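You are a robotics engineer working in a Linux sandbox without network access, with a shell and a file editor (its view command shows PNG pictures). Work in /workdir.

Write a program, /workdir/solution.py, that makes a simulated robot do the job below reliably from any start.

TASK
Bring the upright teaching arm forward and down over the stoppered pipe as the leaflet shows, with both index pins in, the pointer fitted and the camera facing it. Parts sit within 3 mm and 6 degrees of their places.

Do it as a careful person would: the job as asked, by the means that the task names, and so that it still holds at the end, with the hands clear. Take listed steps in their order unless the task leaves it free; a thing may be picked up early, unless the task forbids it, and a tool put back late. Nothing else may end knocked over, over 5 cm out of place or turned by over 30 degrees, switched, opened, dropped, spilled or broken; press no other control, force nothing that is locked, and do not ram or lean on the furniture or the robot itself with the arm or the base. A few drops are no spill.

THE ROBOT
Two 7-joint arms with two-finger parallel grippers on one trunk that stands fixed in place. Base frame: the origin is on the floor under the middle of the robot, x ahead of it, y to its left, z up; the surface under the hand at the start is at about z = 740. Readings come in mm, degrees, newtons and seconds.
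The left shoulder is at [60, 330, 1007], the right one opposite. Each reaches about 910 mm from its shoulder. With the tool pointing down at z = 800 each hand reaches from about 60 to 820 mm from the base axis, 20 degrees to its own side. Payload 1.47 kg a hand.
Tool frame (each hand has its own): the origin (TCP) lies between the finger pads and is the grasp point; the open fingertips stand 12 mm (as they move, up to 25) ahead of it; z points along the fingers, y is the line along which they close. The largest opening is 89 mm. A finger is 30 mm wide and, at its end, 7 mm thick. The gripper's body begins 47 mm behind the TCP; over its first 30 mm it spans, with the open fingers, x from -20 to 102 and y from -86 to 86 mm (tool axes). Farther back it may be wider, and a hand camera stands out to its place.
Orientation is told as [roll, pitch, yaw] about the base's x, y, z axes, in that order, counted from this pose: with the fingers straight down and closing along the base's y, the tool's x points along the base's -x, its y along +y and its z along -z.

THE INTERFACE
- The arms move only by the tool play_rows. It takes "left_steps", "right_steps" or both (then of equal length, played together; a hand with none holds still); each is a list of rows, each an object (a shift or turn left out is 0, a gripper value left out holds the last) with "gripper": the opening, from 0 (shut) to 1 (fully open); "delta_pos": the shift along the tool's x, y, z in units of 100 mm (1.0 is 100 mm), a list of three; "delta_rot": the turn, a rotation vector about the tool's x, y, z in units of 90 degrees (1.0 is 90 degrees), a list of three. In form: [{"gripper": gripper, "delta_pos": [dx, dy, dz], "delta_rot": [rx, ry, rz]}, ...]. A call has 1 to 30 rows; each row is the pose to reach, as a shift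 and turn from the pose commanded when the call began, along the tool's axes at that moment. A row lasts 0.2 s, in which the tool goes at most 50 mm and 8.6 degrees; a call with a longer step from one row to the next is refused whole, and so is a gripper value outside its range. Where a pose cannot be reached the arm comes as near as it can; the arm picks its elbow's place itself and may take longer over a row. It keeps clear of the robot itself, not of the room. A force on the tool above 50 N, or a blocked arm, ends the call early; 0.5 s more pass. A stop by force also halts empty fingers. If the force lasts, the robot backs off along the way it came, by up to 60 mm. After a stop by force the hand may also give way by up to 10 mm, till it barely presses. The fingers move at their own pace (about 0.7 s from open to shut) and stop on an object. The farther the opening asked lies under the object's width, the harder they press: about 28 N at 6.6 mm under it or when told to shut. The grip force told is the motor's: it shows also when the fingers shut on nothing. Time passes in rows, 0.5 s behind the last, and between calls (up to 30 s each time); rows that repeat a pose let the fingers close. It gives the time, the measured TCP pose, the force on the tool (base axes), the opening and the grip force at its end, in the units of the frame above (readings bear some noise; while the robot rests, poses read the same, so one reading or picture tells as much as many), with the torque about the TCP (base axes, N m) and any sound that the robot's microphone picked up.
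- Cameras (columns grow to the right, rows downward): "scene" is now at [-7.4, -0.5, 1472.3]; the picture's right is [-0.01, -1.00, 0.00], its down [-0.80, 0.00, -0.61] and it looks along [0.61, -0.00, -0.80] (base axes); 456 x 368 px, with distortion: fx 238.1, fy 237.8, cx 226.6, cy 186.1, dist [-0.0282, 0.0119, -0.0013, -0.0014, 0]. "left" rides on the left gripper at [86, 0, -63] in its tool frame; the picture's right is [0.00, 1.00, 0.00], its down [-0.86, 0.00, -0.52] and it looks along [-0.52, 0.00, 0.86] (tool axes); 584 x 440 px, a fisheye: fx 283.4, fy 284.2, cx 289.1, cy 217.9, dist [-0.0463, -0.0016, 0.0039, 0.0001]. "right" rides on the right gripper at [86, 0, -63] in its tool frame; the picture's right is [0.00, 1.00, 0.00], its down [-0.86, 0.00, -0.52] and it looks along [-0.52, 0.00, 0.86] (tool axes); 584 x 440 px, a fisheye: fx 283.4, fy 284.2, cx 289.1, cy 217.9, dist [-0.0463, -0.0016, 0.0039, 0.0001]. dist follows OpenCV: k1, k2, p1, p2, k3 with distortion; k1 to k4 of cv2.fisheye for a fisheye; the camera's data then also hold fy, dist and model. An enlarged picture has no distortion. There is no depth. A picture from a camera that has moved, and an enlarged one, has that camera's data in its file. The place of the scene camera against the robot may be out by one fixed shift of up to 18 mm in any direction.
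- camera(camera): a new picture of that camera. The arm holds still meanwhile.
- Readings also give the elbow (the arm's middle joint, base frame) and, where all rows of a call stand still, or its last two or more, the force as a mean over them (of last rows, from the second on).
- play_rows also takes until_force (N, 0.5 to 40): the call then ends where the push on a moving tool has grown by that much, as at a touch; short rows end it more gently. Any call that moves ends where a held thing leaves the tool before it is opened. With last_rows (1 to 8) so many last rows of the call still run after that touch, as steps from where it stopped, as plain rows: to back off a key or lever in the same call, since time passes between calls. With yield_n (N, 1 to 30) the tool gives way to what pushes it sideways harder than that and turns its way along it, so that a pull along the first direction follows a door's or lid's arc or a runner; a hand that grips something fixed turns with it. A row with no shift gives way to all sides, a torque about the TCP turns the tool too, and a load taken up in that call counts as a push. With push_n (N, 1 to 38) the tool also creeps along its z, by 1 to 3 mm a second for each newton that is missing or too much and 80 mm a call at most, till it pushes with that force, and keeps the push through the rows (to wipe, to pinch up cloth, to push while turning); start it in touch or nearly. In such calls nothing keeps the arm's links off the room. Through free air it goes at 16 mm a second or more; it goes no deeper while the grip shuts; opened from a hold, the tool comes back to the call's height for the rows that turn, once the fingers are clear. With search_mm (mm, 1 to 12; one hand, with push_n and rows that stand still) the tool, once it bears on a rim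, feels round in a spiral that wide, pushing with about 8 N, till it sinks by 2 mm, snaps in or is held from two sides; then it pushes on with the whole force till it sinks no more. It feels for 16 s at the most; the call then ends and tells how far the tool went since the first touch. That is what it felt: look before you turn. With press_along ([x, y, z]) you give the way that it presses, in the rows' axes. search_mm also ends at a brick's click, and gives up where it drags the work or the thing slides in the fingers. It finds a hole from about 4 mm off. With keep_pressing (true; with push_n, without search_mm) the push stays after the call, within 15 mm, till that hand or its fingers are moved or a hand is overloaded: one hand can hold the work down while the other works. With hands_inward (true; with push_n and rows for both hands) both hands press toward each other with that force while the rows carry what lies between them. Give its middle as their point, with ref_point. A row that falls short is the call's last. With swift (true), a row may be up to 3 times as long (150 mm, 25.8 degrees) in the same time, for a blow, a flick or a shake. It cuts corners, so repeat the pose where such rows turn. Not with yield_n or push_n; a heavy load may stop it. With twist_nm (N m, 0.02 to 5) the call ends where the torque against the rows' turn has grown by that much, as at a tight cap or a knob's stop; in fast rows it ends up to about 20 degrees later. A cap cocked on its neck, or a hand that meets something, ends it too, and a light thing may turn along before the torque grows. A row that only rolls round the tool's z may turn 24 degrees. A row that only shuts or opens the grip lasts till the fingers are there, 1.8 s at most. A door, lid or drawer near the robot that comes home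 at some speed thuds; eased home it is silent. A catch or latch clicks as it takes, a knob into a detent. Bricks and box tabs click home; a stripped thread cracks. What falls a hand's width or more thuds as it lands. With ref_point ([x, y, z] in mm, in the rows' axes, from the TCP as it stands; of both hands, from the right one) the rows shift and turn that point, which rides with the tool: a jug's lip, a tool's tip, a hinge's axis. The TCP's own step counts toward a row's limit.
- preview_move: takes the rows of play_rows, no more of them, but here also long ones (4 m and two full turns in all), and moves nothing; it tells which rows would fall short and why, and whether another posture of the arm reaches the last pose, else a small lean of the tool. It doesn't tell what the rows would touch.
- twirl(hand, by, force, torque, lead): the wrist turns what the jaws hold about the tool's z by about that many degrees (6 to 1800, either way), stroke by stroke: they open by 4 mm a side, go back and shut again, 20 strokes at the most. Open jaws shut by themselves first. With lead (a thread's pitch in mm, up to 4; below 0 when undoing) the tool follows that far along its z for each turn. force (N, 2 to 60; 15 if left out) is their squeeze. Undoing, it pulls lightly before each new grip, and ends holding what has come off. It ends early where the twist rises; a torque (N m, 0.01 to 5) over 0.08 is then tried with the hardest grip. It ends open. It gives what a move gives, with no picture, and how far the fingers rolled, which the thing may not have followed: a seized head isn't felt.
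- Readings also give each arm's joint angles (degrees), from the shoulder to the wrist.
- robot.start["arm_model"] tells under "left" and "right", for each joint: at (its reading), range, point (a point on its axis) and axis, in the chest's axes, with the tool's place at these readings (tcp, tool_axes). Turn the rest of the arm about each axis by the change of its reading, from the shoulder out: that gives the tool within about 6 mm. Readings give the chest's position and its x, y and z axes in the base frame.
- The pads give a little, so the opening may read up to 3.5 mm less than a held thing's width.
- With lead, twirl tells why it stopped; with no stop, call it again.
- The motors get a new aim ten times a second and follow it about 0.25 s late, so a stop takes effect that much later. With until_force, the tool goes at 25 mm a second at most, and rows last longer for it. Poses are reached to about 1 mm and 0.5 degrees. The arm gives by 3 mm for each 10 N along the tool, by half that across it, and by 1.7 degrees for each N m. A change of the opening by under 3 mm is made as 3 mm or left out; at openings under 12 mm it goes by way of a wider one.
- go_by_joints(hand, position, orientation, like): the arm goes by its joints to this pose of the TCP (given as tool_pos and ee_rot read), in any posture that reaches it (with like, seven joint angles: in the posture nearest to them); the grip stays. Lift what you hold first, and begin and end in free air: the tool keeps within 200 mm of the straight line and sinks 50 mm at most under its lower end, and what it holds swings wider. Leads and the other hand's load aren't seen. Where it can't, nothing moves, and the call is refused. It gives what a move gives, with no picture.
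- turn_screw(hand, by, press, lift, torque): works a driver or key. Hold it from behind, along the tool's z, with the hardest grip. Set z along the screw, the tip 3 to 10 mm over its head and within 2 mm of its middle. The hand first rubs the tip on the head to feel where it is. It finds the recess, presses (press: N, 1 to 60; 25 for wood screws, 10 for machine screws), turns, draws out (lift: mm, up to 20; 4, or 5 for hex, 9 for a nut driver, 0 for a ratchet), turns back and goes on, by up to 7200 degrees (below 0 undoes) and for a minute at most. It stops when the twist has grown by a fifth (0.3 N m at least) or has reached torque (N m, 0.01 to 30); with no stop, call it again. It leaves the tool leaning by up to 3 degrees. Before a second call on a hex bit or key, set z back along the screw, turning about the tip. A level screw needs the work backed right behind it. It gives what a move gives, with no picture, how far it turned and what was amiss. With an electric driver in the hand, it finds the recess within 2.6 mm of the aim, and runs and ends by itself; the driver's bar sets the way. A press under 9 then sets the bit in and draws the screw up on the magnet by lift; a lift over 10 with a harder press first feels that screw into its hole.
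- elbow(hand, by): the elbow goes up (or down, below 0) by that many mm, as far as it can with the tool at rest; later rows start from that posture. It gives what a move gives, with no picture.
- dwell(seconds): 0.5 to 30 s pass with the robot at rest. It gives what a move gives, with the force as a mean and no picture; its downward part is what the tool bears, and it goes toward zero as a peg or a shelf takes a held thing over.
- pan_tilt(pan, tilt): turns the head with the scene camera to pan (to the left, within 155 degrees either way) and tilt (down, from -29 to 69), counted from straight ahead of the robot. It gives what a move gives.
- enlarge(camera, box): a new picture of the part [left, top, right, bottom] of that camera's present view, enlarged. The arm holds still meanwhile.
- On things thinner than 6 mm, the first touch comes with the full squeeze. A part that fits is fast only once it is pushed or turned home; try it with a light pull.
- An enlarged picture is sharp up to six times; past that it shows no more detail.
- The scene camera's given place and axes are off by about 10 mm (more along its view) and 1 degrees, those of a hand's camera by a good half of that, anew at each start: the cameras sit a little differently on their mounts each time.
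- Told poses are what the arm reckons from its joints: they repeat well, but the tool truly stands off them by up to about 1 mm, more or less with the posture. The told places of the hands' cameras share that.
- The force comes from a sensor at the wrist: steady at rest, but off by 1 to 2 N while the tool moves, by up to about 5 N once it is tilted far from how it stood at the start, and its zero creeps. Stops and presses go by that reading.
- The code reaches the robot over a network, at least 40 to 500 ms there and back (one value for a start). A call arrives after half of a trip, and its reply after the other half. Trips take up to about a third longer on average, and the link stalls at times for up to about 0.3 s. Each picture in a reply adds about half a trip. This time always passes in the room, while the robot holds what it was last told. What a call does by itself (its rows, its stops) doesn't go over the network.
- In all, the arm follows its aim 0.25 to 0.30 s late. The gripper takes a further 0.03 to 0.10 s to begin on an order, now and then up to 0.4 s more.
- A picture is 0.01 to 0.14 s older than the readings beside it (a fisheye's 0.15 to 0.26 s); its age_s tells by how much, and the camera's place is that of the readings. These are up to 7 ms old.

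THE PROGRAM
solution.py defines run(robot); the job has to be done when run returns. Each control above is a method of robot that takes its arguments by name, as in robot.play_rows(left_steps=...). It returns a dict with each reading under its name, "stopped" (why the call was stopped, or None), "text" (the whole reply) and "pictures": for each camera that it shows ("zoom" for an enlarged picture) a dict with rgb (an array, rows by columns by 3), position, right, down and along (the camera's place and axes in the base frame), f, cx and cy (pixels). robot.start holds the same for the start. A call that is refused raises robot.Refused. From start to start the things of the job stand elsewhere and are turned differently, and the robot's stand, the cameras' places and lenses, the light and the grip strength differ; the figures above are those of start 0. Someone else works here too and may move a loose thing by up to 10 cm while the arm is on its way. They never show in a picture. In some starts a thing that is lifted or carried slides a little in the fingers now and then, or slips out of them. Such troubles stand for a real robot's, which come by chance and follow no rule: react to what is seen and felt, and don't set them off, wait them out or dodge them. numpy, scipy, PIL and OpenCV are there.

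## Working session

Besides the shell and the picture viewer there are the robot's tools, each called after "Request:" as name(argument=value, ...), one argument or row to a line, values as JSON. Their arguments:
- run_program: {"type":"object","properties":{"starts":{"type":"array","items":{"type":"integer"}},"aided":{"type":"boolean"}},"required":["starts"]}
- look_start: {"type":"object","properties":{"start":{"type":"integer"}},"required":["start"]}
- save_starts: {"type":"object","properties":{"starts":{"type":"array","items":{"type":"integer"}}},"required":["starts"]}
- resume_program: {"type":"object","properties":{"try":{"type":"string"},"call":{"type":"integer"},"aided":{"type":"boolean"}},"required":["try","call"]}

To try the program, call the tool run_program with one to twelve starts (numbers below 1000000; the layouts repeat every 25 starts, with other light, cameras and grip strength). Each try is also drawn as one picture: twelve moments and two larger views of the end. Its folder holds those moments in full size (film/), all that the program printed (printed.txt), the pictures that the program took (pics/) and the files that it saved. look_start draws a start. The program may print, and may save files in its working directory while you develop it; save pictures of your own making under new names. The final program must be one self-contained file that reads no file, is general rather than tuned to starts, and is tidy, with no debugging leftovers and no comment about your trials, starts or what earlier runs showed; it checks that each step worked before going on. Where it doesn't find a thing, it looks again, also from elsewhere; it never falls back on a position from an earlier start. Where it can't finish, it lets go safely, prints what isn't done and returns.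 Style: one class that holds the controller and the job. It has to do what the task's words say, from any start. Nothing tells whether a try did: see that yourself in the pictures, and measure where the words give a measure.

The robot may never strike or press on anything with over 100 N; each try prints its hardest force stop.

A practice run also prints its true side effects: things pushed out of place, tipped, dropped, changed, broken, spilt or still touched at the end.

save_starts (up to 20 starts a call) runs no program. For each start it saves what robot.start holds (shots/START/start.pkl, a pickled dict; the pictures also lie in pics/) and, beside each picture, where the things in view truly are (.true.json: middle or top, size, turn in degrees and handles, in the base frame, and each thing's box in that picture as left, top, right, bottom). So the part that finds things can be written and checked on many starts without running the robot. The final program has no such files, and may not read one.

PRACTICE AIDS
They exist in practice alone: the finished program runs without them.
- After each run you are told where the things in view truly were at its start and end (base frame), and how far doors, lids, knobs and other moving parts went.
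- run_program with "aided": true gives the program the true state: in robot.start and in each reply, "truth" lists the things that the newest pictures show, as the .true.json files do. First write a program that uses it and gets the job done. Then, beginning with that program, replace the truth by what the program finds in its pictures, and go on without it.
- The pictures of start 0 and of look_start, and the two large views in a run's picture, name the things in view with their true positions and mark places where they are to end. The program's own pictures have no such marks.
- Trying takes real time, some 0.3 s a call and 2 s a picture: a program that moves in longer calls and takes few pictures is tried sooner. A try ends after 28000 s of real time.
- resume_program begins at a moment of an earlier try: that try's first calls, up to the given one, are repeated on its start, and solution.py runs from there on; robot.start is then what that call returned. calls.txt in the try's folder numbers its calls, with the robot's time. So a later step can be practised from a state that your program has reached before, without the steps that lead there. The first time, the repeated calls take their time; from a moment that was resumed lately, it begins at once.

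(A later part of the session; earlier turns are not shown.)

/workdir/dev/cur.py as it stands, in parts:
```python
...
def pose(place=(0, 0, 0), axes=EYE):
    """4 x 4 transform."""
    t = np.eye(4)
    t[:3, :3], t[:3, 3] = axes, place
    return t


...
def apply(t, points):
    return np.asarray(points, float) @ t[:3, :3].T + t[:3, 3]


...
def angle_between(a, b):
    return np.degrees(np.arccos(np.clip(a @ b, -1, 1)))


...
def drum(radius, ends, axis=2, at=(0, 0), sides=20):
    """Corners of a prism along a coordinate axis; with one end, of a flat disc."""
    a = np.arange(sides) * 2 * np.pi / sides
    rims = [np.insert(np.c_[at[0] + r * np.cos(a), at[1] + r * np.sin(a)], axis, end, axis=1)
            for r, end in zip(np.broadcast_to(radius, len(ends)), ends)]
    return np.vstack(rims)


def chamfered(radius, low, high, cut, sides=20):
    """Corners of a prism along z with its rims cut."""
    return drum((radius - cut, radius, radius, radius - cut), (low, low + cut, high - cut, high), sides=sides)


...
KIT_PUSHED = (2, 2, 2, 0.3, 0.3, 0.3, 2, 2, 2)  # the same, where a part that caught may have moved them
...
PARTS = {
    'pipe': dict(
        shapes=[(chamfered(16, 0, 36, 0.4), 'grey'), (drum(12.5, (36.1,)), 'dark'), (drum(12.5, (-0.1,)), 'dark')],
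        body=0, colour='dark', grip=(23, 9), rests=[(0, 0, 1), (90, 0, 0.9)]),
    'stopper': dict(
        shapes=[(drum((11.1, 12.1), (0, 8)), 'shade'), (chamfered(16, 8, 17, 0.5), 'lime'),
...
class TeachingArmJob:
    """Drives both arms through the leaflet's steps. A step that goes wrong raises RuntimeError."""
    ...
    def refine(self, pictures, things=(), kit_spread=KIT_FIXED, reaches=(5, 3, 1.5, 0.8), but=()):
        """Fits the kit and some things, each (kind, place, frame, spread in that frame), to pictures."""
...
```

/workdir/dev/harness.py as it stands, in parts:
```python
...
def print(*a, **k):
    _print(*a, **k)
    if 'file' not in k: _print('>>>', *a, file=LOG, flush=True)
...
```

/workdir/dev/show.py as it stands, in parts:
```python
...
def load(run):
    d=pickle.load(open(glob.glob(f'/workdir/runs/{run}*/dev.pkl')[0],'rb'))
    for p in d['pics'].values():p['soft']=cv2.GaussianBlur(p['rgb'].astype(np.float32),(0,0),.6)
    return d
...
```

```bash
cd /workdir && cat > /tmp/t.py <<'X'
import sys; sys.argv=['x']
exec(open('/workdir/dev/show.py').read().split("if __name__")[0])
d=load('034_start179')
for k in range(72,95):
    F=d['fits'][k]; p=d['pics'][F['pics'][0]]
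    tr=[t for t in p['truth'] if 'pointer' in t['name']]
    pl=F['out'][2][0]
    print(k,F['pics'],apply(pl,(0,0,52.5)),pl[:2,2]*57.3,F['out'][1],[ {a:b for a,b in t.items() if a in('centre','tilt','yaw')} for t in tr],[t['now'] for t in p['truth'] if 'now' in t])
print(tr); print(d['kit'])
X
python3 /tmp/t.py | cut -c1-420
```

```text
72 [286] [620.96  -4.91 955.82] [-0.39  1.09] [40.46 68.98 69.91] [{'centre': [623.0, -6.0, 954.0], 'yaw': -124.0, 'tilt': 1}] [69.1, 70.1, 40.3]
73 [288] [622.67  -4.43 948.63] [0.63 0.47] [40.44 68.92 69.95] [{'centre': [625.0, -5.0, 948.0], 'yaw': -124.0, 'tilt': 1}] [69.1, 70.1, 40.3]
74 [288] [623.22  -4.46 949.57] [-1.31  0.74] [40.44 68.93 69.94] [{'centre': [625.0, -5.0, 948.0], 'yaw': -124.0, 'tilt': 1}] [69.1, 70.1, 40.3]
75 [295] [621.57  -5.7  959.1 ] [2.01 1.2 ] [42.45 71.69 68.69] [{'centre': [624.0, -6.0, 957.0], 'yaw': -109.0, 'tilt': 2}] [71.9, 65.6, 42.4]
76 [295] [623.26  -5.41 959.07] [-0.4   0.82] [42.46 71.69 68.73] [{'centre': [624.0, -6.0, 957.0], 'yaw': -109.0, 'tilt': 2}] [71.9, 65.6, 42.4]
77 [297] [621.21  -9.51 943.84] [ 2.39 -2.67] [42.49 71.76 66.95] [{'centre': [624.0, -9.0, 942.0], 'yaw': -109.0, 'tilt': 4}] [71.9, 65.6, 42.4]
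78 [297] [622.48  -9.37 944.21] [ 0.11 -2.94] [42.48 71.76 66.97] [{'centre': [624.0, -9.0, 942.0], 'yaw': -109.0, 'tilt': 4}] [71.9, 65.6, 42.4]
79 [304] [621.85  -8.07 954.8 ] [ 1.78 -0.92] [42.58 72.2  66.23] [{'centre': [625.0, -8.0, 953.0], 'yaw': -109.0, 'tilt': 2}] [72.3, 66.1, 42.5]
80 [304] [623.14  -7.87 954.97] [-0.23 -1.2 ] [42.58 72.2  66.22] [{'centre': [625.0, -8.0, 953.0], 'yaw': -109.0, 'tilt': 2}] [72.3, 66.1, 42.5]
81 [306] [622.58  -6.67 943.2 ] [ 2.3  -0.94] [42.58 72.22 65.83] [{'centre': [625.0, -7.0, 942.0], 'yaw': -109.0, 'tilt': 2}] [72.3, 66.1, 42.5]
82 [306] [623.66  -6.54 944.29] [-0.55 -1.27] [42.58 72.23 65.83] [{'centre': [625.0, -7.0, 942.0], 'yaw': -109.0, 'tilt': 2}] [72.3, 66.1, 42.5]
83 [315] [621.6   -6.49 950.55] [ 1.94 -0.23] [42.52 72.18 66.16] [{'centre': [624.0, -6.0, 948.0], 'yaw': -93.0, 'tilt': 2}] [72.4, 66.0, 42.5]
84 [317] [622.23  -6.48 944.43] [ 0.14 -0.71] [42.56 72.16 66.08] [{'centre': [625.0, -6.0, 942.0], 'yaw': -93.0, 'tilt': 1}] [72.4, 66.0, 42.5]
85 [317] [621.97  -6.59 944.82] [-0.01 -0.74] [42.56 72.16 66.08] [{'centre': [625.0, -6.0, 942.0], 'yaw': -93.0, 'tilt': 1}] [72.4, 66.0, 42.5]
86 [325] [622.48  -6.99 954.06] [1.49 0.01] [42.52 71.95 65.73] [{'centre': [625.0, -6.0, 952.0], 'yaw': -93.0, 'tilt': 2}] [72.2, 65.5, 42.5]
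87 [325] [623.13  -6.7  954.37] [ 0.22 -0.55] [42.52 71.95 65.71] [{'centre': [625.0, -6.0, 952.0], 'yaw': -93.0, 'tilt': 2}] [72.2, 65.5, 42.5]
88 [327] [621.41  -5.9  943.98] [1.15 0.5 ] [42.57 71.98 65.54] [{'centre': [624.0, -5.0, 942.0], 'yaw': -93.0, 'tilt': 1}] [72.2, 65.5, 42.5]
89 [327] [621.54  -5.84 944.41] [0.44 0.2 ] [42.57 71.98 65.54] [{'centre': [624.0, -5.0, 942.0], 'yaw': -93.0, 'tilt': 1}] [72.2, 65.5, 42.5]
90 [335] [622.59  -5.66 954.39] [1.01 0.37] [42.49 72.   65.33] [{'centre': [625.0, -5.0, 953.0], 'yaw': -93.0, 'tilt': 1}] [72.2, 65.2, 42.5]
91 [335] [622.55  -5.68 954.49] [0.92 0.34] [42.49 72.   65.33] [{'centre': [625.0, -5.0, 953.0], 'yaw': -93.0, 'tilt': 1}] [72.2, 65.2, 42.5]
92 [337] [623.02  -4.95 942.86] [0.21 0.34] [42.56 71.97 65.16] [{'centre': [625.0, -5.0, 943.0], 'yaw': -93.0, 'tilt': 0}] [72.2, 65.2, 42.5]
93 [337] [622.04  -5.36 944.39] [-0.17  0.28] [42.56 71.97 65.15] [{'centre': [625.0, -5.0, 943.0], 'yaw': -93.0, 'tilt': 0}] [72.2, 65.2, 42.5]
94 [346] [ 530.52 -139.25  838.24] [ 2.15 -0.47] [42.56 71.97 65.15] [{'centre': [532.0, -140.0, 838.0], 'yaw': -123.0, 'tilt': 2}] [64.9, 72.2, 42.5]
[{'name': 'teach pointer', 'centre': [532.0, -140.0, 838.0], 'size': [18.0, 18.0, 105.0], 'yaw': -123.0, 'tilt': 2, 'foot_top_z': [785.0, 891.0]}]
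[[  1.    -0.     0.   623.05]
 [  0.     1.     0.   160.02]
 [  0.     0.     1.   739.8 ]
 [  0.     0.     0.     1.  ]]
```

```bash
cd /workdir && cat > dev/t_slide.py <<'X'
import sys; sys.argv=['x']
exec(open('/workdir/dev/show.py').read().split("if __name__")[0])
np.set_printoptions(precision=1,suppress=True,linewidth=200)
import os
WORD=dict(pipe='practice',stopper='stopper',pin='pin',pointer='pointer',camera='camera')
def centre(kind,pl):
    c=np.vstack([c for c,_ in PARTS[kind]['shapes']]); return apply(pl,(0,0,(c[:,2].min()+c[:,2].max())/2))
cases=[]
for f in sorted(glob.glob('/workdir/runs/0[23]*/dev.pkl')):
    run=f.split('/')[-2]
    if int(run[:3])<21: continue
    try: d=pickle.load(open(f,'rb'))
    except Exception as e: continue
    seen={}
    for k,F in enumerate(d['fits']):
        if F['who']=='sight' and F['pics']: seen.setdefault(F['pics'][0],[]).append(k)
    last=None
    for n,ks in seen.items():
        F=d['fits'][ks[0]];p=d['pics'][n];kind,prior,frame,_=F['things'][0]
        tr=[t for t in p['truth'] if WORD[kind] in t['name']]
        if not tr: continue
        first=last is None or n-last>3; last=n
        t=min(tr,key=lambda t:norm(t['centre']-centre(kind,prior)))
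        cases.append(dict(run=run,n=n,F=F,Fl=d['fits'][ks[-1]],p=p,t=t,kind=kind,first=first,nf=len(ks)))
pickle.dump(cases,open('/tmp/cases.pkl','wb'))
print(len(cases))
for kind in PARTS:
    C=[c for c in cases if c['kind']==kind and c['first']]
    rows=[]
    for c in C:
        R=c['p']['tool'][:3,:3]
        a=(c['t']['centre']-centre(kind,c['F']['things'][0][1]))@R; b=(centre(kind,c['Fl']['out'][2][0])-c['t']['centre'])@R
        rows.append(np.r_[a,b])
        if norm(a)>2.6: print('  ',kind,c['run'],c['n'],'slid',a,'g',-R[2],'err',b,'tilt',c['t'].get('tilt'),'%.0f'%angle_between(c['Fl']['out'][2][0][:3,2],Z),'%.0f'%angle_between(c['F']['things'][0][1][:3,2],Z))
    rows=np.array(rows);ok=norm(rows[:,:3],axis=1)<=2.6
    print(kind,ok.sum(),'prior->truth',rows[ok,:3].mean(0),rows[ok,:3].std(0),'est err',rows[ok,3:].mean(0),rows[ok,3:].std(0))
X
OMP_NUM_THREADS=1 python3 dev/t_slide.py | cut -c1-170
```

```text
408
pipe 38 prior->truth [-0.3  0.   0.5] [0.6 0.5 0.7] est err [ 0.3 -0.  -0.5] [1.  0.5 1.1]
   stopper 025_start5 76 slid [ 0.4 -0.6  3.1] g [-0.1 -0.   1. ] err [-0.5  1.2 -2.8] tilt 0 1 0
   stopper 031_start100 164 slid [-80.6 233.5  71.3] g [ 0. -0.  1.] err [  79.2 -233.9  -69.7] tilt 0 6 0
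   stopper 034_start183 96 slid [-1.2 -0.1  3. ] g [ 0. -0.  1.] err [-0.8  0.5  2.3] tilt 1 5 0
stopper 27 prior->truth [-0.2 -0.2  0.2] [0.7 0.5 0.8] est err [-0.3  0.1  0.4] [0.9 0.5 1.1]
   pin 021_start9 202 slid [ 3.3 -0.5 -0.1] g [ 0.6  0.8 -0. ] err [-1.3  0.9 -0.1] tilt 93 92 90
   pin 021_start9 211 slid [ 4.6 -0.9  0.7] g [0.3 1.  0. ] err [-1.   0.9 -0.2] tilt 90 89 90
   pin 022_start9 206 slid [ 3.  -0.9 -0.5] g [0.5 0.9 0. ] err [-0.5  0.8 -0.5] tilt 89 88 90
pin 68 prior->truth [ 0.1 -0.2  0.2] [0.6 0.7 0.6] est err [-0.2  0.2 -0.3] [0.6 0.7 0.7]
   pointer 021_start9 343 slid [-0.1  0.   3.3] g [ 0. -0.  1.] err [ 0.5  0.2 -1.8] tilt 0 3 0
   pointer 024_start11 260 slid [-0.2 -1.6  2.4] g [ 0. -0.  1.] err [ 0.9  0.9 -2.2] tilt 1 0 0
   pointer 031_start27 440 slid [-65.6  -0.8 -49.1] g [-0.6 -0.   0.8] err [79.7  0.2 23.4] tilt 88 115 86
   pointer 031_start27 488 slid [-0.   2.7 -0.3] g [-1.  -0.   0.1] err [ 0.4 -1.2 -0.6] tilt 2 2 1
   pointer 031_start55 380 slid [ 1.9 -0.3  7.1] g [ 0.4 -0.   0.9] err [-0.4  0.5  7.8] tilt 77 69 86
   pointer 033_start153 302 slid [ 7.3  1.  -3.7] g [ 0.3 -0.   1. ] err [-1.7 -0.4  1.1] tilt 8 6 0
   pointer 034_start179 286 slid [ 0.  -1.3  5.1] g [0. 0. 1.] err [ 2.   1.1 -1.9] tilt 1 1 0
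   pointer 034_start179 304 slid [-2.  -0.6  1.9] g [-0. -0.  1.] err [ 1.8  0.7 -1.9] tilt 2 1 1
   pointer 034_start179 315 slid [-0.9 -0.6  6.8] g [-0. -0.  1.] err [ 2.4  0.9 -2.5] tilt 2 2 1
   pointer 034_start179 325 slid [-1.6 -0.4  2.4] g [ 0. -0.  1.] err [ 1.9  0.4 -2.4] tilt 2 1 1
   pointer 034_start179 346 slid [-1.3 -0.9  5.4] g [ 0. -0.  1.] err [ 1.5  0.8 -0.3] tilt 2 2 1
   pointer 034_start184 319 slid [-1.2  0.1  2.4] g [0. 0. 1.] err [ 2.5  0.1 -1.7] tilt 1 1 1
pointer 29 prior->truth [-0.1  0.   0.5] [0.8 0.7 0.9] est err [ 0.4  0.  -0. ] [1.2 0.9 4. ]
   camera 030_start75 479 slid [-4.6  0.2  1.4] g [-0.9  0.   0.3] err [ 0.2 -0.6  1.3] tilt 0 1 0
   camera 030_start75 513 slid [-4.   3.1  3.2] g [-0.6 -0.   0.8] err [ 0.6 -0.2  1.3] tilt 86 86 90
   camera 030_start75 535 slid [-4.2  0.5  5. ] g [-0.9  0.   0.3] err [ 1.5 -0.2  1.8] tilt 2 4 0
   camera 031_start79 554 slid [0.2 0.2 3.9] g [-0. -0.  1.] err [-0.7 -0.   1.3] tilt 0 1 0
   camera 033_start152 612 slid [-4.3 -2.   7. ] g [0.8 0.  0.7] err [-2.1  2.2  1. ] tilt 4 4 0
   camera 033_start152 630 slid [ 1.5 -0.8  3.6] g [-0. -0.  1.] err [-2.2  0.6  0.3] tilt 0 1 0
   camera 034_start182 289 slid [-1.4 -0.2  4.8] g [-0.  0.  1.] err [-0.3  0.2  1.4] tilt 0 0 0
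   camera 034_start183 333 slid [ 1.   0.  10.7] g [-0.9  0.   0.4] err [-1.4 -0.1  2.6] tilt 1 1 0
   camera 034_start184 420 slid [-0.1  1.1  3.7] g [ 0.8 -0.   0.6] err [-1.9 -0.4  1.3] tilt 3 3 0
camera 34 prior->truth [-0.1  0.  -0.2] [0.8 0.6 0.8] est err [-0.4  0.1  0.9] [1.  0.6 0.9]
```

```bash
cd /workdir && cat > dev/t_ptr.py <<'X'
import sys; sys.argv=['x']
exec(open('/workdir/dev/show.py').read().split("if __name__")[0])
np.set_printoptions(precision=1,suppress=True,linewidth=200)
cases=[c for c in pickle.load(open('/tmp/cases.pkl','rb')) if c['kind']=='pointer' and any(c['F']['kit_spread'][:3]) and c['t'].get('tilt',0)<6 and c['p']['tool'][2,2]<-0.9]
def centre(pl): return apply(pl,(0,0,52.5))
for c in cases: c['p']['soft']=cv2.GaussianBlur(c['p']['rgb'].astype(np.float32),(0,0),.6)
def job(c):
    F=c['F'];j=TeachingArmJob.__new__(TeachingArmJob);j.kit=F['kit'];j.angles=F['angles'];j.fitted=F['fitted'] if isinstance(F['fitted'],dict) else {n:pose() for n in F['fitted']};return j
def trial(spread,label,verbose=False):
    rows=[]
    for c in cases:
        kind,prior,frame,_=c['F']['things'][0];R=c['p']['tool'][:3,:3]
        f=job(c).refine([c['p']],[(kind,prior,frame,np.array(spread))],KIT_PUSHED,(8,5,3,1.5,0.8))
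        pl=f.places[0];kit_err=(f.kit[:3,3]-c['F']['kit'][:3,3])
        rows.append(np.r_[(centre(pl)-c['t']['centre'])@R,(pl[:3,2]@R)[:2]*57.3,angle_between(pl[:3,2],Z),c['t'].get('tilt',0),f.shares[0]*100,kit_err@R])
        if verbose: print(c['run'],c['n'],rows[-1])
    rows=np.array(rows);print(label,len(rows),'mean',rows.mean(0),'sd',rows.std(0))
if __name__=='__main__':
    trial((3,1.5,3,1,6,1.5),'wide')
    trial((10,1.5,10,1,6,1.5),'free')
    trial((0.7,1.5,0.5,1,1.5,1),'narrow')
    trial((0.7,1.5,6,1,1.5,1),'slid')
X
OMP_NUM_THREADS=1 python3 dev/t_ptr.py
```

```text
wide 55 mean [ 1.1  0.3 -0.2 -1.5  0.5  1.7  1.4 81.8 -0.1  0.  -0.1] sd [1.2 0.7 1.4 4.4 0.4 1.1 0.9 7.  0.4 0.4 0.3]
free 55 mean [ 0.8  0.4  0.4 -1.7  0.4  1.8  1.4 81.  -0.1  0.  -0.1] sd [1.4 0.7 1.7 4.1 0.4 0.9 0.9 8.4 0.4 0.4 0.3]
narrow 55 mean [ 0.9  0.3 -0.9 -0.6  0.5  1.   1.4 78.6 -0.1  0.  -0.1] sd [ 1.2  0.7  1.5  3.8  0.4  0.8  0.9 11.1  0.4  0.4  0.3]
slid 55 mean [ 0.6  0.4 -0.4 -0.5  0.5  1.   1.4 79.4 -0.1  0.  -0.1] sd [1.1 0.7 1.2 3.9 0.4 0.8 0.9 9.3 0.4 0.4 0.3]
```

```bash
cd /workdir && sed -i "s/^if __name__=='__main__':/if 0:/" dev/t_ptr.py && cat dev/t_ptr.py > /tmp/t.py && cat >> /tmp/t.py <<'X'
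trial((10,1.5,10,1,6,1.5),'free',True)
X
OMP_NUM_THREADS=1 python3 /tmp/t.py | sed -E 's/ +/ /g'
```

```text
021_start9 321 [ 0.2 1.2 1.9 -0.9 1.1 0.8 1. 79.8 0.3 0.1 -0. ]
021_start9 323 [-0.9 0.8 2.2 -1.3 0.8 3.3 3. 84.4 0.4 -0. 0. ]
021_start9 343 [ 2.5 0.4 -1.6 -0.6 0.1 0.5 0. 73.1 0.1 -0.1 -0.2]
021_start9 345 [ 1.4 0.5 -0.1 -1. 0.1 4.5 4. 87.5 0.3 -0.1 -0. ]
021_start9 351 [ 2.4 0.6 -1.6 1.3 0.3 1.8 2. 78.3 -0.6 -0.4 -0.6]
021_start9 353 [ 0.5 0.5 0.6 0.9 0.2 3.7 4. 80.2 0.5 0. -0. ]
021_start9 360 [ 1.2 0.5 0.2 -0.2 0.3 1. 0. 78.4 0.8 0. 0.2]
021_start9 362 [-0.2 0.5 2.4 -0.9 0.2 4.2 4. 84.1 0.3 0.2 -0.2]
023_start9 216 [-1. 1.6 1.6 -1.7 0.9 1.7 1. 69.1 0.1 0.3 -0.2]
023_start9 218 [-0.3 1.2 2.6 -2.5 0.8 2.5 1. 72. 0.3 -0.5 -0. ]
024_start0 258 [ 0.7 0. 0. -1.3 1.7 1.2 1. 67.8 -0.6 0.6 -0.4]
024_start0 260 [-1.4 0.9 2.4 0.6 0.9 1.8 1. 69.5 0.1 0.2 0.1]
024_start11 260 [ 1.7 1. -1.9 -2.4 0.1 1.7 1. 75.8 -0. 0.5 -0.2]
024_start11 262 [ 0.6 0.1 1.4 -2.7 0. 2. 1. 83.5 -0.2 0.1 -0. ]
024_start3 233 [-0.8 0.9 1.1 -2.7 0.3 2. 1. 83.1 -1. -0. -0.8]
024_start3 235 [-2.9 0.4 1.8 -0.6 0.3 1. 1. 84.1 -0.9 0.2 0.3]
025_start1 222 [-1.2 0.3 2.3 -1.5 -0.1 1.4 1. 76.6 0.4 -0.5 0.4]
025_start1 224 [-1.2 0.7 4.5 -3.1 -0. 2.5 1. 79.3 0.6 -1. 0.5]
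025_start2 257 [ 0.6 0.2 1.5 -2.2 0.9 2.1 1. 79.5 -0.9 -0.4 0.1]
025_start2 259 [-0.6 0.3 2.7 -2.3 0.8 2.2 1. 86.7 -0.6 -0.2 0.1]
025_start4 243 [-0.6 -0.4 1.5 -2.9 0.1 2.4 1. 83. -0.5 -0.7 0.5]
025_start4 245 [-1. 0.1 2.3 -3. 0.2 2.6 1. 90. -0.4 0.1 -0.3]
025_start5 297 [ 0.5 -1.4 0.2 -2.2 0.6 2.1 1. 83. -0.9 -0.4 -0.3]
025_start5 299 [-1.2 -0.7 0.6 -0.5 0.6 0.2 1. 83.9 -0.5 -0.8 -0. ]
027_start28 262 [ 0.5 -1.3 0.8 -1.4 0.5 1.3 1. 78.7 0.1 0.4 -0.2]
027_start28 264 [ 0.1 -0.5 0.7 -1.8 0.6 1.1 0. 85.7 -0.2 0.6 -0.4]
027_start50 255 [ 1.8 0.7 1.4 -2.1 0.7 1.8 1. 72. 0.2 1.1 0.1]
027_start50 257 [-0.2 1.1 3.9 -2.6 0.9 0.9 1. 72.8 -0.2 0.7 0.1]
027_start59 258 [ 0.3 0.6 1. -2.5 0.8 1.9 1. 81.2 -0.3 0.4 0. ]
027_start59 260 [-0.8 0.7 2.6 -2.4 0.7 1.8 1. 82.4 -0.4 0.3 -0.1]
028_start61 1115 [ 0. 1.3 -0.3 -0.2 0.1 1.7 2. 39. -0.6 0. 0.6]
028_start61 1117 [ 0.5 -1.1 -1.6 14.3 0.1 2.3 2. 76.9 -0.4 -0.2 0.4]
033_start153 304 [ 1.9 -0.3 -0.9 -26.3 -0.2 3.4 2. 87.1 -0.1 -0.3 -0.1]
034_start179 286 [ 1.9 1.1 -1.7 -0.2 0.6 1.1 1. 83.3 -0.1 0.3 -0.2]
034_start179 288 [ 2.1 0.5 -0.2 -1.4 0.4 0.9 1. 77.8 -0.5 0.4 -0.1]
034_start179 295 [ 2.3 0.9 -2.1 -1.4 0.5 2.4 2. 87. -0. -0.1 0.2]
034_start179 297 [ 2.9 0.4 -1.9 -1.4 0.4 3.6 4. 90.7 -0.3 0. -0. ]
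034_start179 304 [ 3. 0.8 -1.7 -0.9 0.4 2. 2. 89.1 -0.2 0.1 -0.1]
034_start179 306 [ 2.6 1. -1.3 -1.8 0.3 2.8 2. 83.3 -0.5 -0. -0.1]
034_start179 315 [ 2.1 0.8 -1.9 -0.7 0.2 2.3 2. 87.5 -0.1 0.2 -0.4]
034_start179 317 [ 2.5 1. -2.4 -0.6 0.2 0.7 1. 89.6 -0.1 0.1 -0.2]
034_start179 325 [ 2.5 0.4 -1.9 -2.1 0.1 1.5 2. 91.3 -0.2 -0. -0.4]
034_start179 327 [ 2.6 0.5 -1.9 -2.3 0.1 1.4 1. 90.6 0.2 0.5 -0. ]
034_start179 335 [ 2.4 0.7 -1.4 -2.7 0.2 1.1 1. 91.3 -0.1 -0.1 -0.1]
034_start179 337 [ 1.3 1. 0.6 -3. 0.1 0.4 0. 92.1 -0.1 0.2 -0.2]
034_start180 281 [ 1. -1.3 0.2 -1.8 0.6 2. 2. 80.2 -0.4 -0.3 -0.3]
034_start180 283 [-0.2 -0.9 0.6 -1.7 0.6 1.2 1. 81.5 -0.7 -0.2 -0.5]
034_start181 247 [-0.6 0.2 2.6 -2.1 1. 1.7 1. 75.6 -0.3 -0.4 -0.1]
034_start181 249 [ 0.2 -0.1 1.6 -1.9 1.1 1.6 1. 81.4 -0.1 -0.3 0.1]
034_start182 238 [ 1.5 0.6 0.6 -2. 0.2 1.7 1. 74.4 -0.5 0.5 0. ]
034_start182 240 [ 1.3 -0.5 -0.5 -0.6 0.3 0.4 1. 77.8 -0.6 -0. 0. ]
034_start183 255 [ 2.2 0.5 -0.4 -1.8 0.1 2. 2. 75.3 0.2 -0.1 0.2]
034_start183 257 [ 2.1 0.5 0.1 -1.7 0.2 1.4 1. 87.2 0.2 -0.2 0.4]
034_start184 319 [ 1.8 0.1 -1. -0.4 0.2 0.8 1. 89.9 0.5 0.2 -0.2]
034_start184 321 [ 1.1 0.1 0.6 -1.6 0.2 1.5 1. 88.2 0.4 0.5 -0.3]
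free 55 mean [ 0.8 0.4 0.4 -1.7 0.4 1.8 1.4 81. -0.1 0. -0.1] sd [1.4 0.7 1.7 4.1 0.4 0.9 0.9 8.4 0.4 0.4 0.3]
```

```bash
cd /workdir && cat dev/t_ptr.py > /tmp/t.py && cat >> /tmp/t.py <<'X'
cases=[c for c in cases if c['run'][:3] not in('028','033')]
for r,k,tip,cut in ((3.9,9,8,1.4),(4.0,9,8,1.4),(4.1,9,8,1.4),(4.0,8.9,8,1.4),(4.0,9,8,1.0),(4.0,9,10,1.4),(4.0,9,6,1.4)):
    PARTS['pointer']['shapes']=[(drum((0.5, r, r), (0, tip, 83)), 'plain'), (chamfered(k, 83, 105, cut), 'red')]
    trial((10,1.5,10,1,6,1.5),str((r,k,tip,cut)))
X
OMP_NUM_THREADS=1 python3 /tmp/t.py | sed -E 's/ +/ /g'
python3 dev/show.py s1.4 c2 034_start181 f$(grep -m1 -oP "fit\K\d+(?= sight \[247\])" runs/034_start181/log.txt) 034_start180 f$(grep -m1 -oP "fit\K\d+(?= sight \[283\])" runs/034_start180/log.txt)
```

```text
(3.9, 9, 8, 1.4) 52 mean [ 0.8 0.4 0.5 -1.6 0.5 1.8 1.3 81.7 -0.1 0. -0.1] sd [1.4 0.7 1.7 1. 0.4 0.9 0.9 6.3 0.4 0.4 0.3]
(4.0, 9, 8, 1.4) 52 mean [ 0.1 0.4 0.9 -1.1 0.5 1.8 1.3 79.1 -0.1 0. -0.1] sd [1.7 0.6 2.1 1.4 0.4 0.9 0.9 6.8 0.4 0.4 0.3]
(4.1, 9, 8, 1.4) 52 mean [-0.2 0.5 0.9 -0.7 0.4 1.8 1.3 75. -0.1 0. -0.1] sd [2.1 0.6 2.4 1.9 0.4 1.1 0.9 6.2 0.4 0.4 0.3]
(4.0, 8.9, 8, 1.4) 52 mean [ 0.7 0.4 0.4 -1.1 0.4 1.6 1.3 78.7 -0.1 0. -0.1] sd [1.7 0.7 2. 1.3 0.4 1. 0.9 6.6 0.4 0.4 0.3]
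(4.0, 9, 8, 1.0) 52 mean [-0.4 0.4 1.1 -1.1 0.4 1.9 1.3 82.1 -0.1 0. -0.1] sd [1.3 0.6 1.2 1.8 0.3 1. 0.9 6.2 0.4 0.4 0.3]
(4.0, 9, 10, 1.4) 52 mean [ 0.2 0.4 0.9 -1.2 0.4 2. 1.3 79.1 -0.1 0. -0.1] sd [1.8 0.7 2.2 1.7 0.4 1. 0.9 6.2 0.4 0.4 0.3]
(4.0, 9, 6, 1.4) 52 mean [-0.2 0.4 0.6 -0.4 0.5 1.7 1.3 79.9 -0.1 0. -0.1] sd [1.6 0.6 2. 1.8 0.4 1.1 0.9 6.3 0.4 0.4 0.3]
```

View /workdir/m.png

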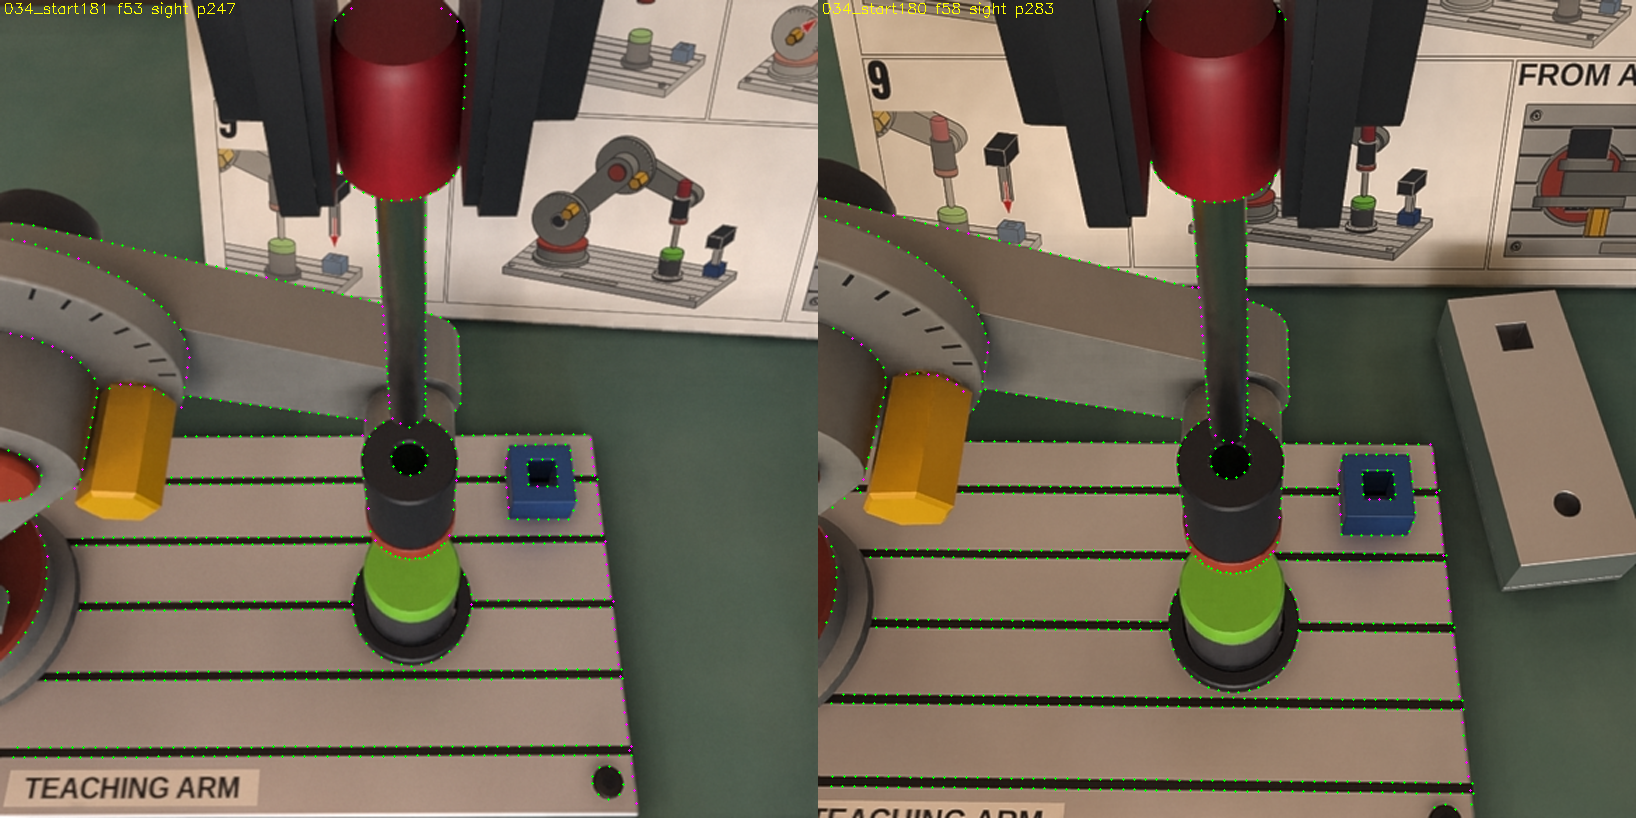

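```bash
cd /workdir && cat dev/t_ptr.py > /tmp/t.py && cat >> /tmp/t.py <<'X'
cases=[c for c in cases if c['run'][:3] not in('028','033')]
for r,k,tip,cut in ((3.9,9,8,0.3),(3.9,9,6,0.3),(3.9,9,6,0.7),(3.9,9,6,1.0),(3.95,9,6,0.7),(3.9,9,5,0.7),(3.9,8.9,6,0.7),(3.9,8.9,6,0.3)):
    PARTS['pointer']['shapes']=[(drum((0.5, r, r), (0, tip, 83)), 'plain'), (chamfered(k, 83, 105, cut), 'red')]
    trial((10,1.5,10,1,6,1.5),str((r,k,tip,cut)))
X
OMP_NUM_THREADS=1 python3 /tmp/t.py | sed -E 's/ +/ /g'
```

```text
(3.9, 9, 8, 0.3) 52 mean [-1.3 0.3 2.9 -2.6 0.4 2.7 1.3 85.2 -0.1 0. -0.1] sd [0.7 0.6 1. 1.1 0.5 0.9 0.9 6.6 0.4 0.4 0.3]
(3.9, 9, 6, 0.3) 52 mean [-1.5 0.3 2.7 -2.2 0.4 2.4 1.3 85.4 -0.1 0. -0.1] sd [0.7 0.6 1. 1.2 0.4 0.9 0.9 6. 0.4 0.4 0.3]
(3.9, 9, 6, 0.7) 52 mean [-0.8 0.3 1.7 -1.5 0.5 2. 1.3 85.1 -0.1 0. -0.1] sd [0.9 0.6 0.8 1.2 0.4 0.9 0.9 6.2 0.4 0.4 0.3]
(3.9, 9, 6, 1.0) 52 mean [-0.1 0.3 0.9 -1.3 0.5 1.7 1.3 85.2 -0.1 0. -0.1] sd [0.9 0.6 1.1 1.1 0.4 0.9 0.9 5.2 0.4 0.4 0.3]
(3.95, 9, 6, 0.7) 52 mean [-0.9 0.3 1.7 -1.3 0.4 1.9 1.3 84.7 -0.1 0. -0.1] sd [0.9 0.6 0.9 1.4 0.4 0.8 0.9 6. 0.4 0.4 0.3]
(3.9, 9, 5, 0.7) 52 mean [-0.7 0.3 1.4 -1.3 0.5 1.7 1.3 85.3 -0.1 0. -0.1] sd [1.2 0.6 1.9 1.1 0.4 0.9 0.9 7. 0.4 0.4 0.3]
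(3.9, 8.9, 6, 0.7) 52 mean [-0.1 0.3 0.7 -1.2 0.4 2. 1.3 84.8 -0.1 0. -0.1] sd [1.3 0.6 2.6 1.8 0.4 1.3 0.9 6.6 0.4 0.4 0.3]
(3.9, 8.9, 6, 0.3) 52 mean [-0.7 0.3 1.6 -1.7 0.4 2.2 1.3 84.6 -0.1 0. -0.1] sd [2.2 0.6 3. 1.4 0.4 0.9 0.9 7.2 0.4 0.4 0.3]
```

```bash
cd /workdir && cat dev/state.py; cat /tmp/e.py 2>/dev/null | head -30; grep -n "#45[89]\|#460" runs/034_start184/log.txt | cut -c1-200;  python3 dev/show.py s.8 c3 034_start184 p448 p454 p458
```

```text
exec(open('/workdir/dev/sim.py').read().split("def go2")[0])
def restore(run,key,hand,J,opening):
    d=pickle.load(open(glob.glob(f'/workdir/runs/{run}*/dev.pkl')[0],'rb'));j=Sim.__new__(Sim);j.__dict__.update(d['states'][key]);j.robot=R();j.troubles=(RuntimeError,R.Refused)
    j.notes=[];j.cpu=0;j.t0=0;j.bad=[];j.hand=hand;j.state[hand+'_joint angles']=np.array(J,float);j.state[hand+'_opening']=opening
    t=j.chain(hand,np.array([J],float))[0][0];j.state[hand+'_tool_pos']=t[:3,3];j.state[hand+'_ee_rot']=Rotation.from_matrix(t[:3,:3]@DOWN).as_euler('xyz',degrees=True);j.aim[hand]=t;j.cmd=dict(j.aim);return j
exec(open('/workdir/dev/state.py').read())
j=restore('031_start79',338,'right',EASY_JOINTS,88.8);j.state['left_joint angles']=EASY_JOINTS
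np.set_printoptions(precision=1)
print(j.kit[:3,3],j.holder[0][0][::2,:2].tolist(),[(k,middle_of(k,p)) for _,k,p in j.loose])
place=pose(axes=turn(Z,-22))@resting('pointer',86,0);place=pose((631,-195,740))@place;print(place[:3,2],place[:3,3])
j.loose=[o for o in j.loose if o[1]!='pointer']+[(1,'pointer',place)]
h='right';b=j.obstacles(h,place)
across=unit(np.cross(Z,place[:3,2]))
for sg in (1,-1):
  for tilt in (0,20,-20,40,-40):
   for aside in (0,12,-12):
    tool=grasp_of('pointer',place,across*sg,tilt,aside);held=inv(tool)@place
    op=girth('pointer',held)+6;P=hand_points(int(op),6);pads=P[P[:,2]>5];rest=P[P[:,2]<=5]
    r=[(round(float(clearance(apply(tool,pads),[x],16)),1),round(float(clearance(apply(tool,rest),[x],16)),1),((x[1]+x[2])/2).round().tolist()) for x in b]
    print(sg,tilt,aside,round(j.spare(h,pose(Z*55)@tool)),middle_of('pointer',held),corners_of('pointer',held)[:,2].min().round(),[x for x in r if x[0]<=1 or x[1]<=4])
592:  #459 t744 go r 0  [ 501.4 -236.5  946. ] [ 0.  6. -0.] F [-0.1 -0.3  0.5] op 88.8 J [-4, 2, 16, 117, 1, 67, -169] dJ4  
```

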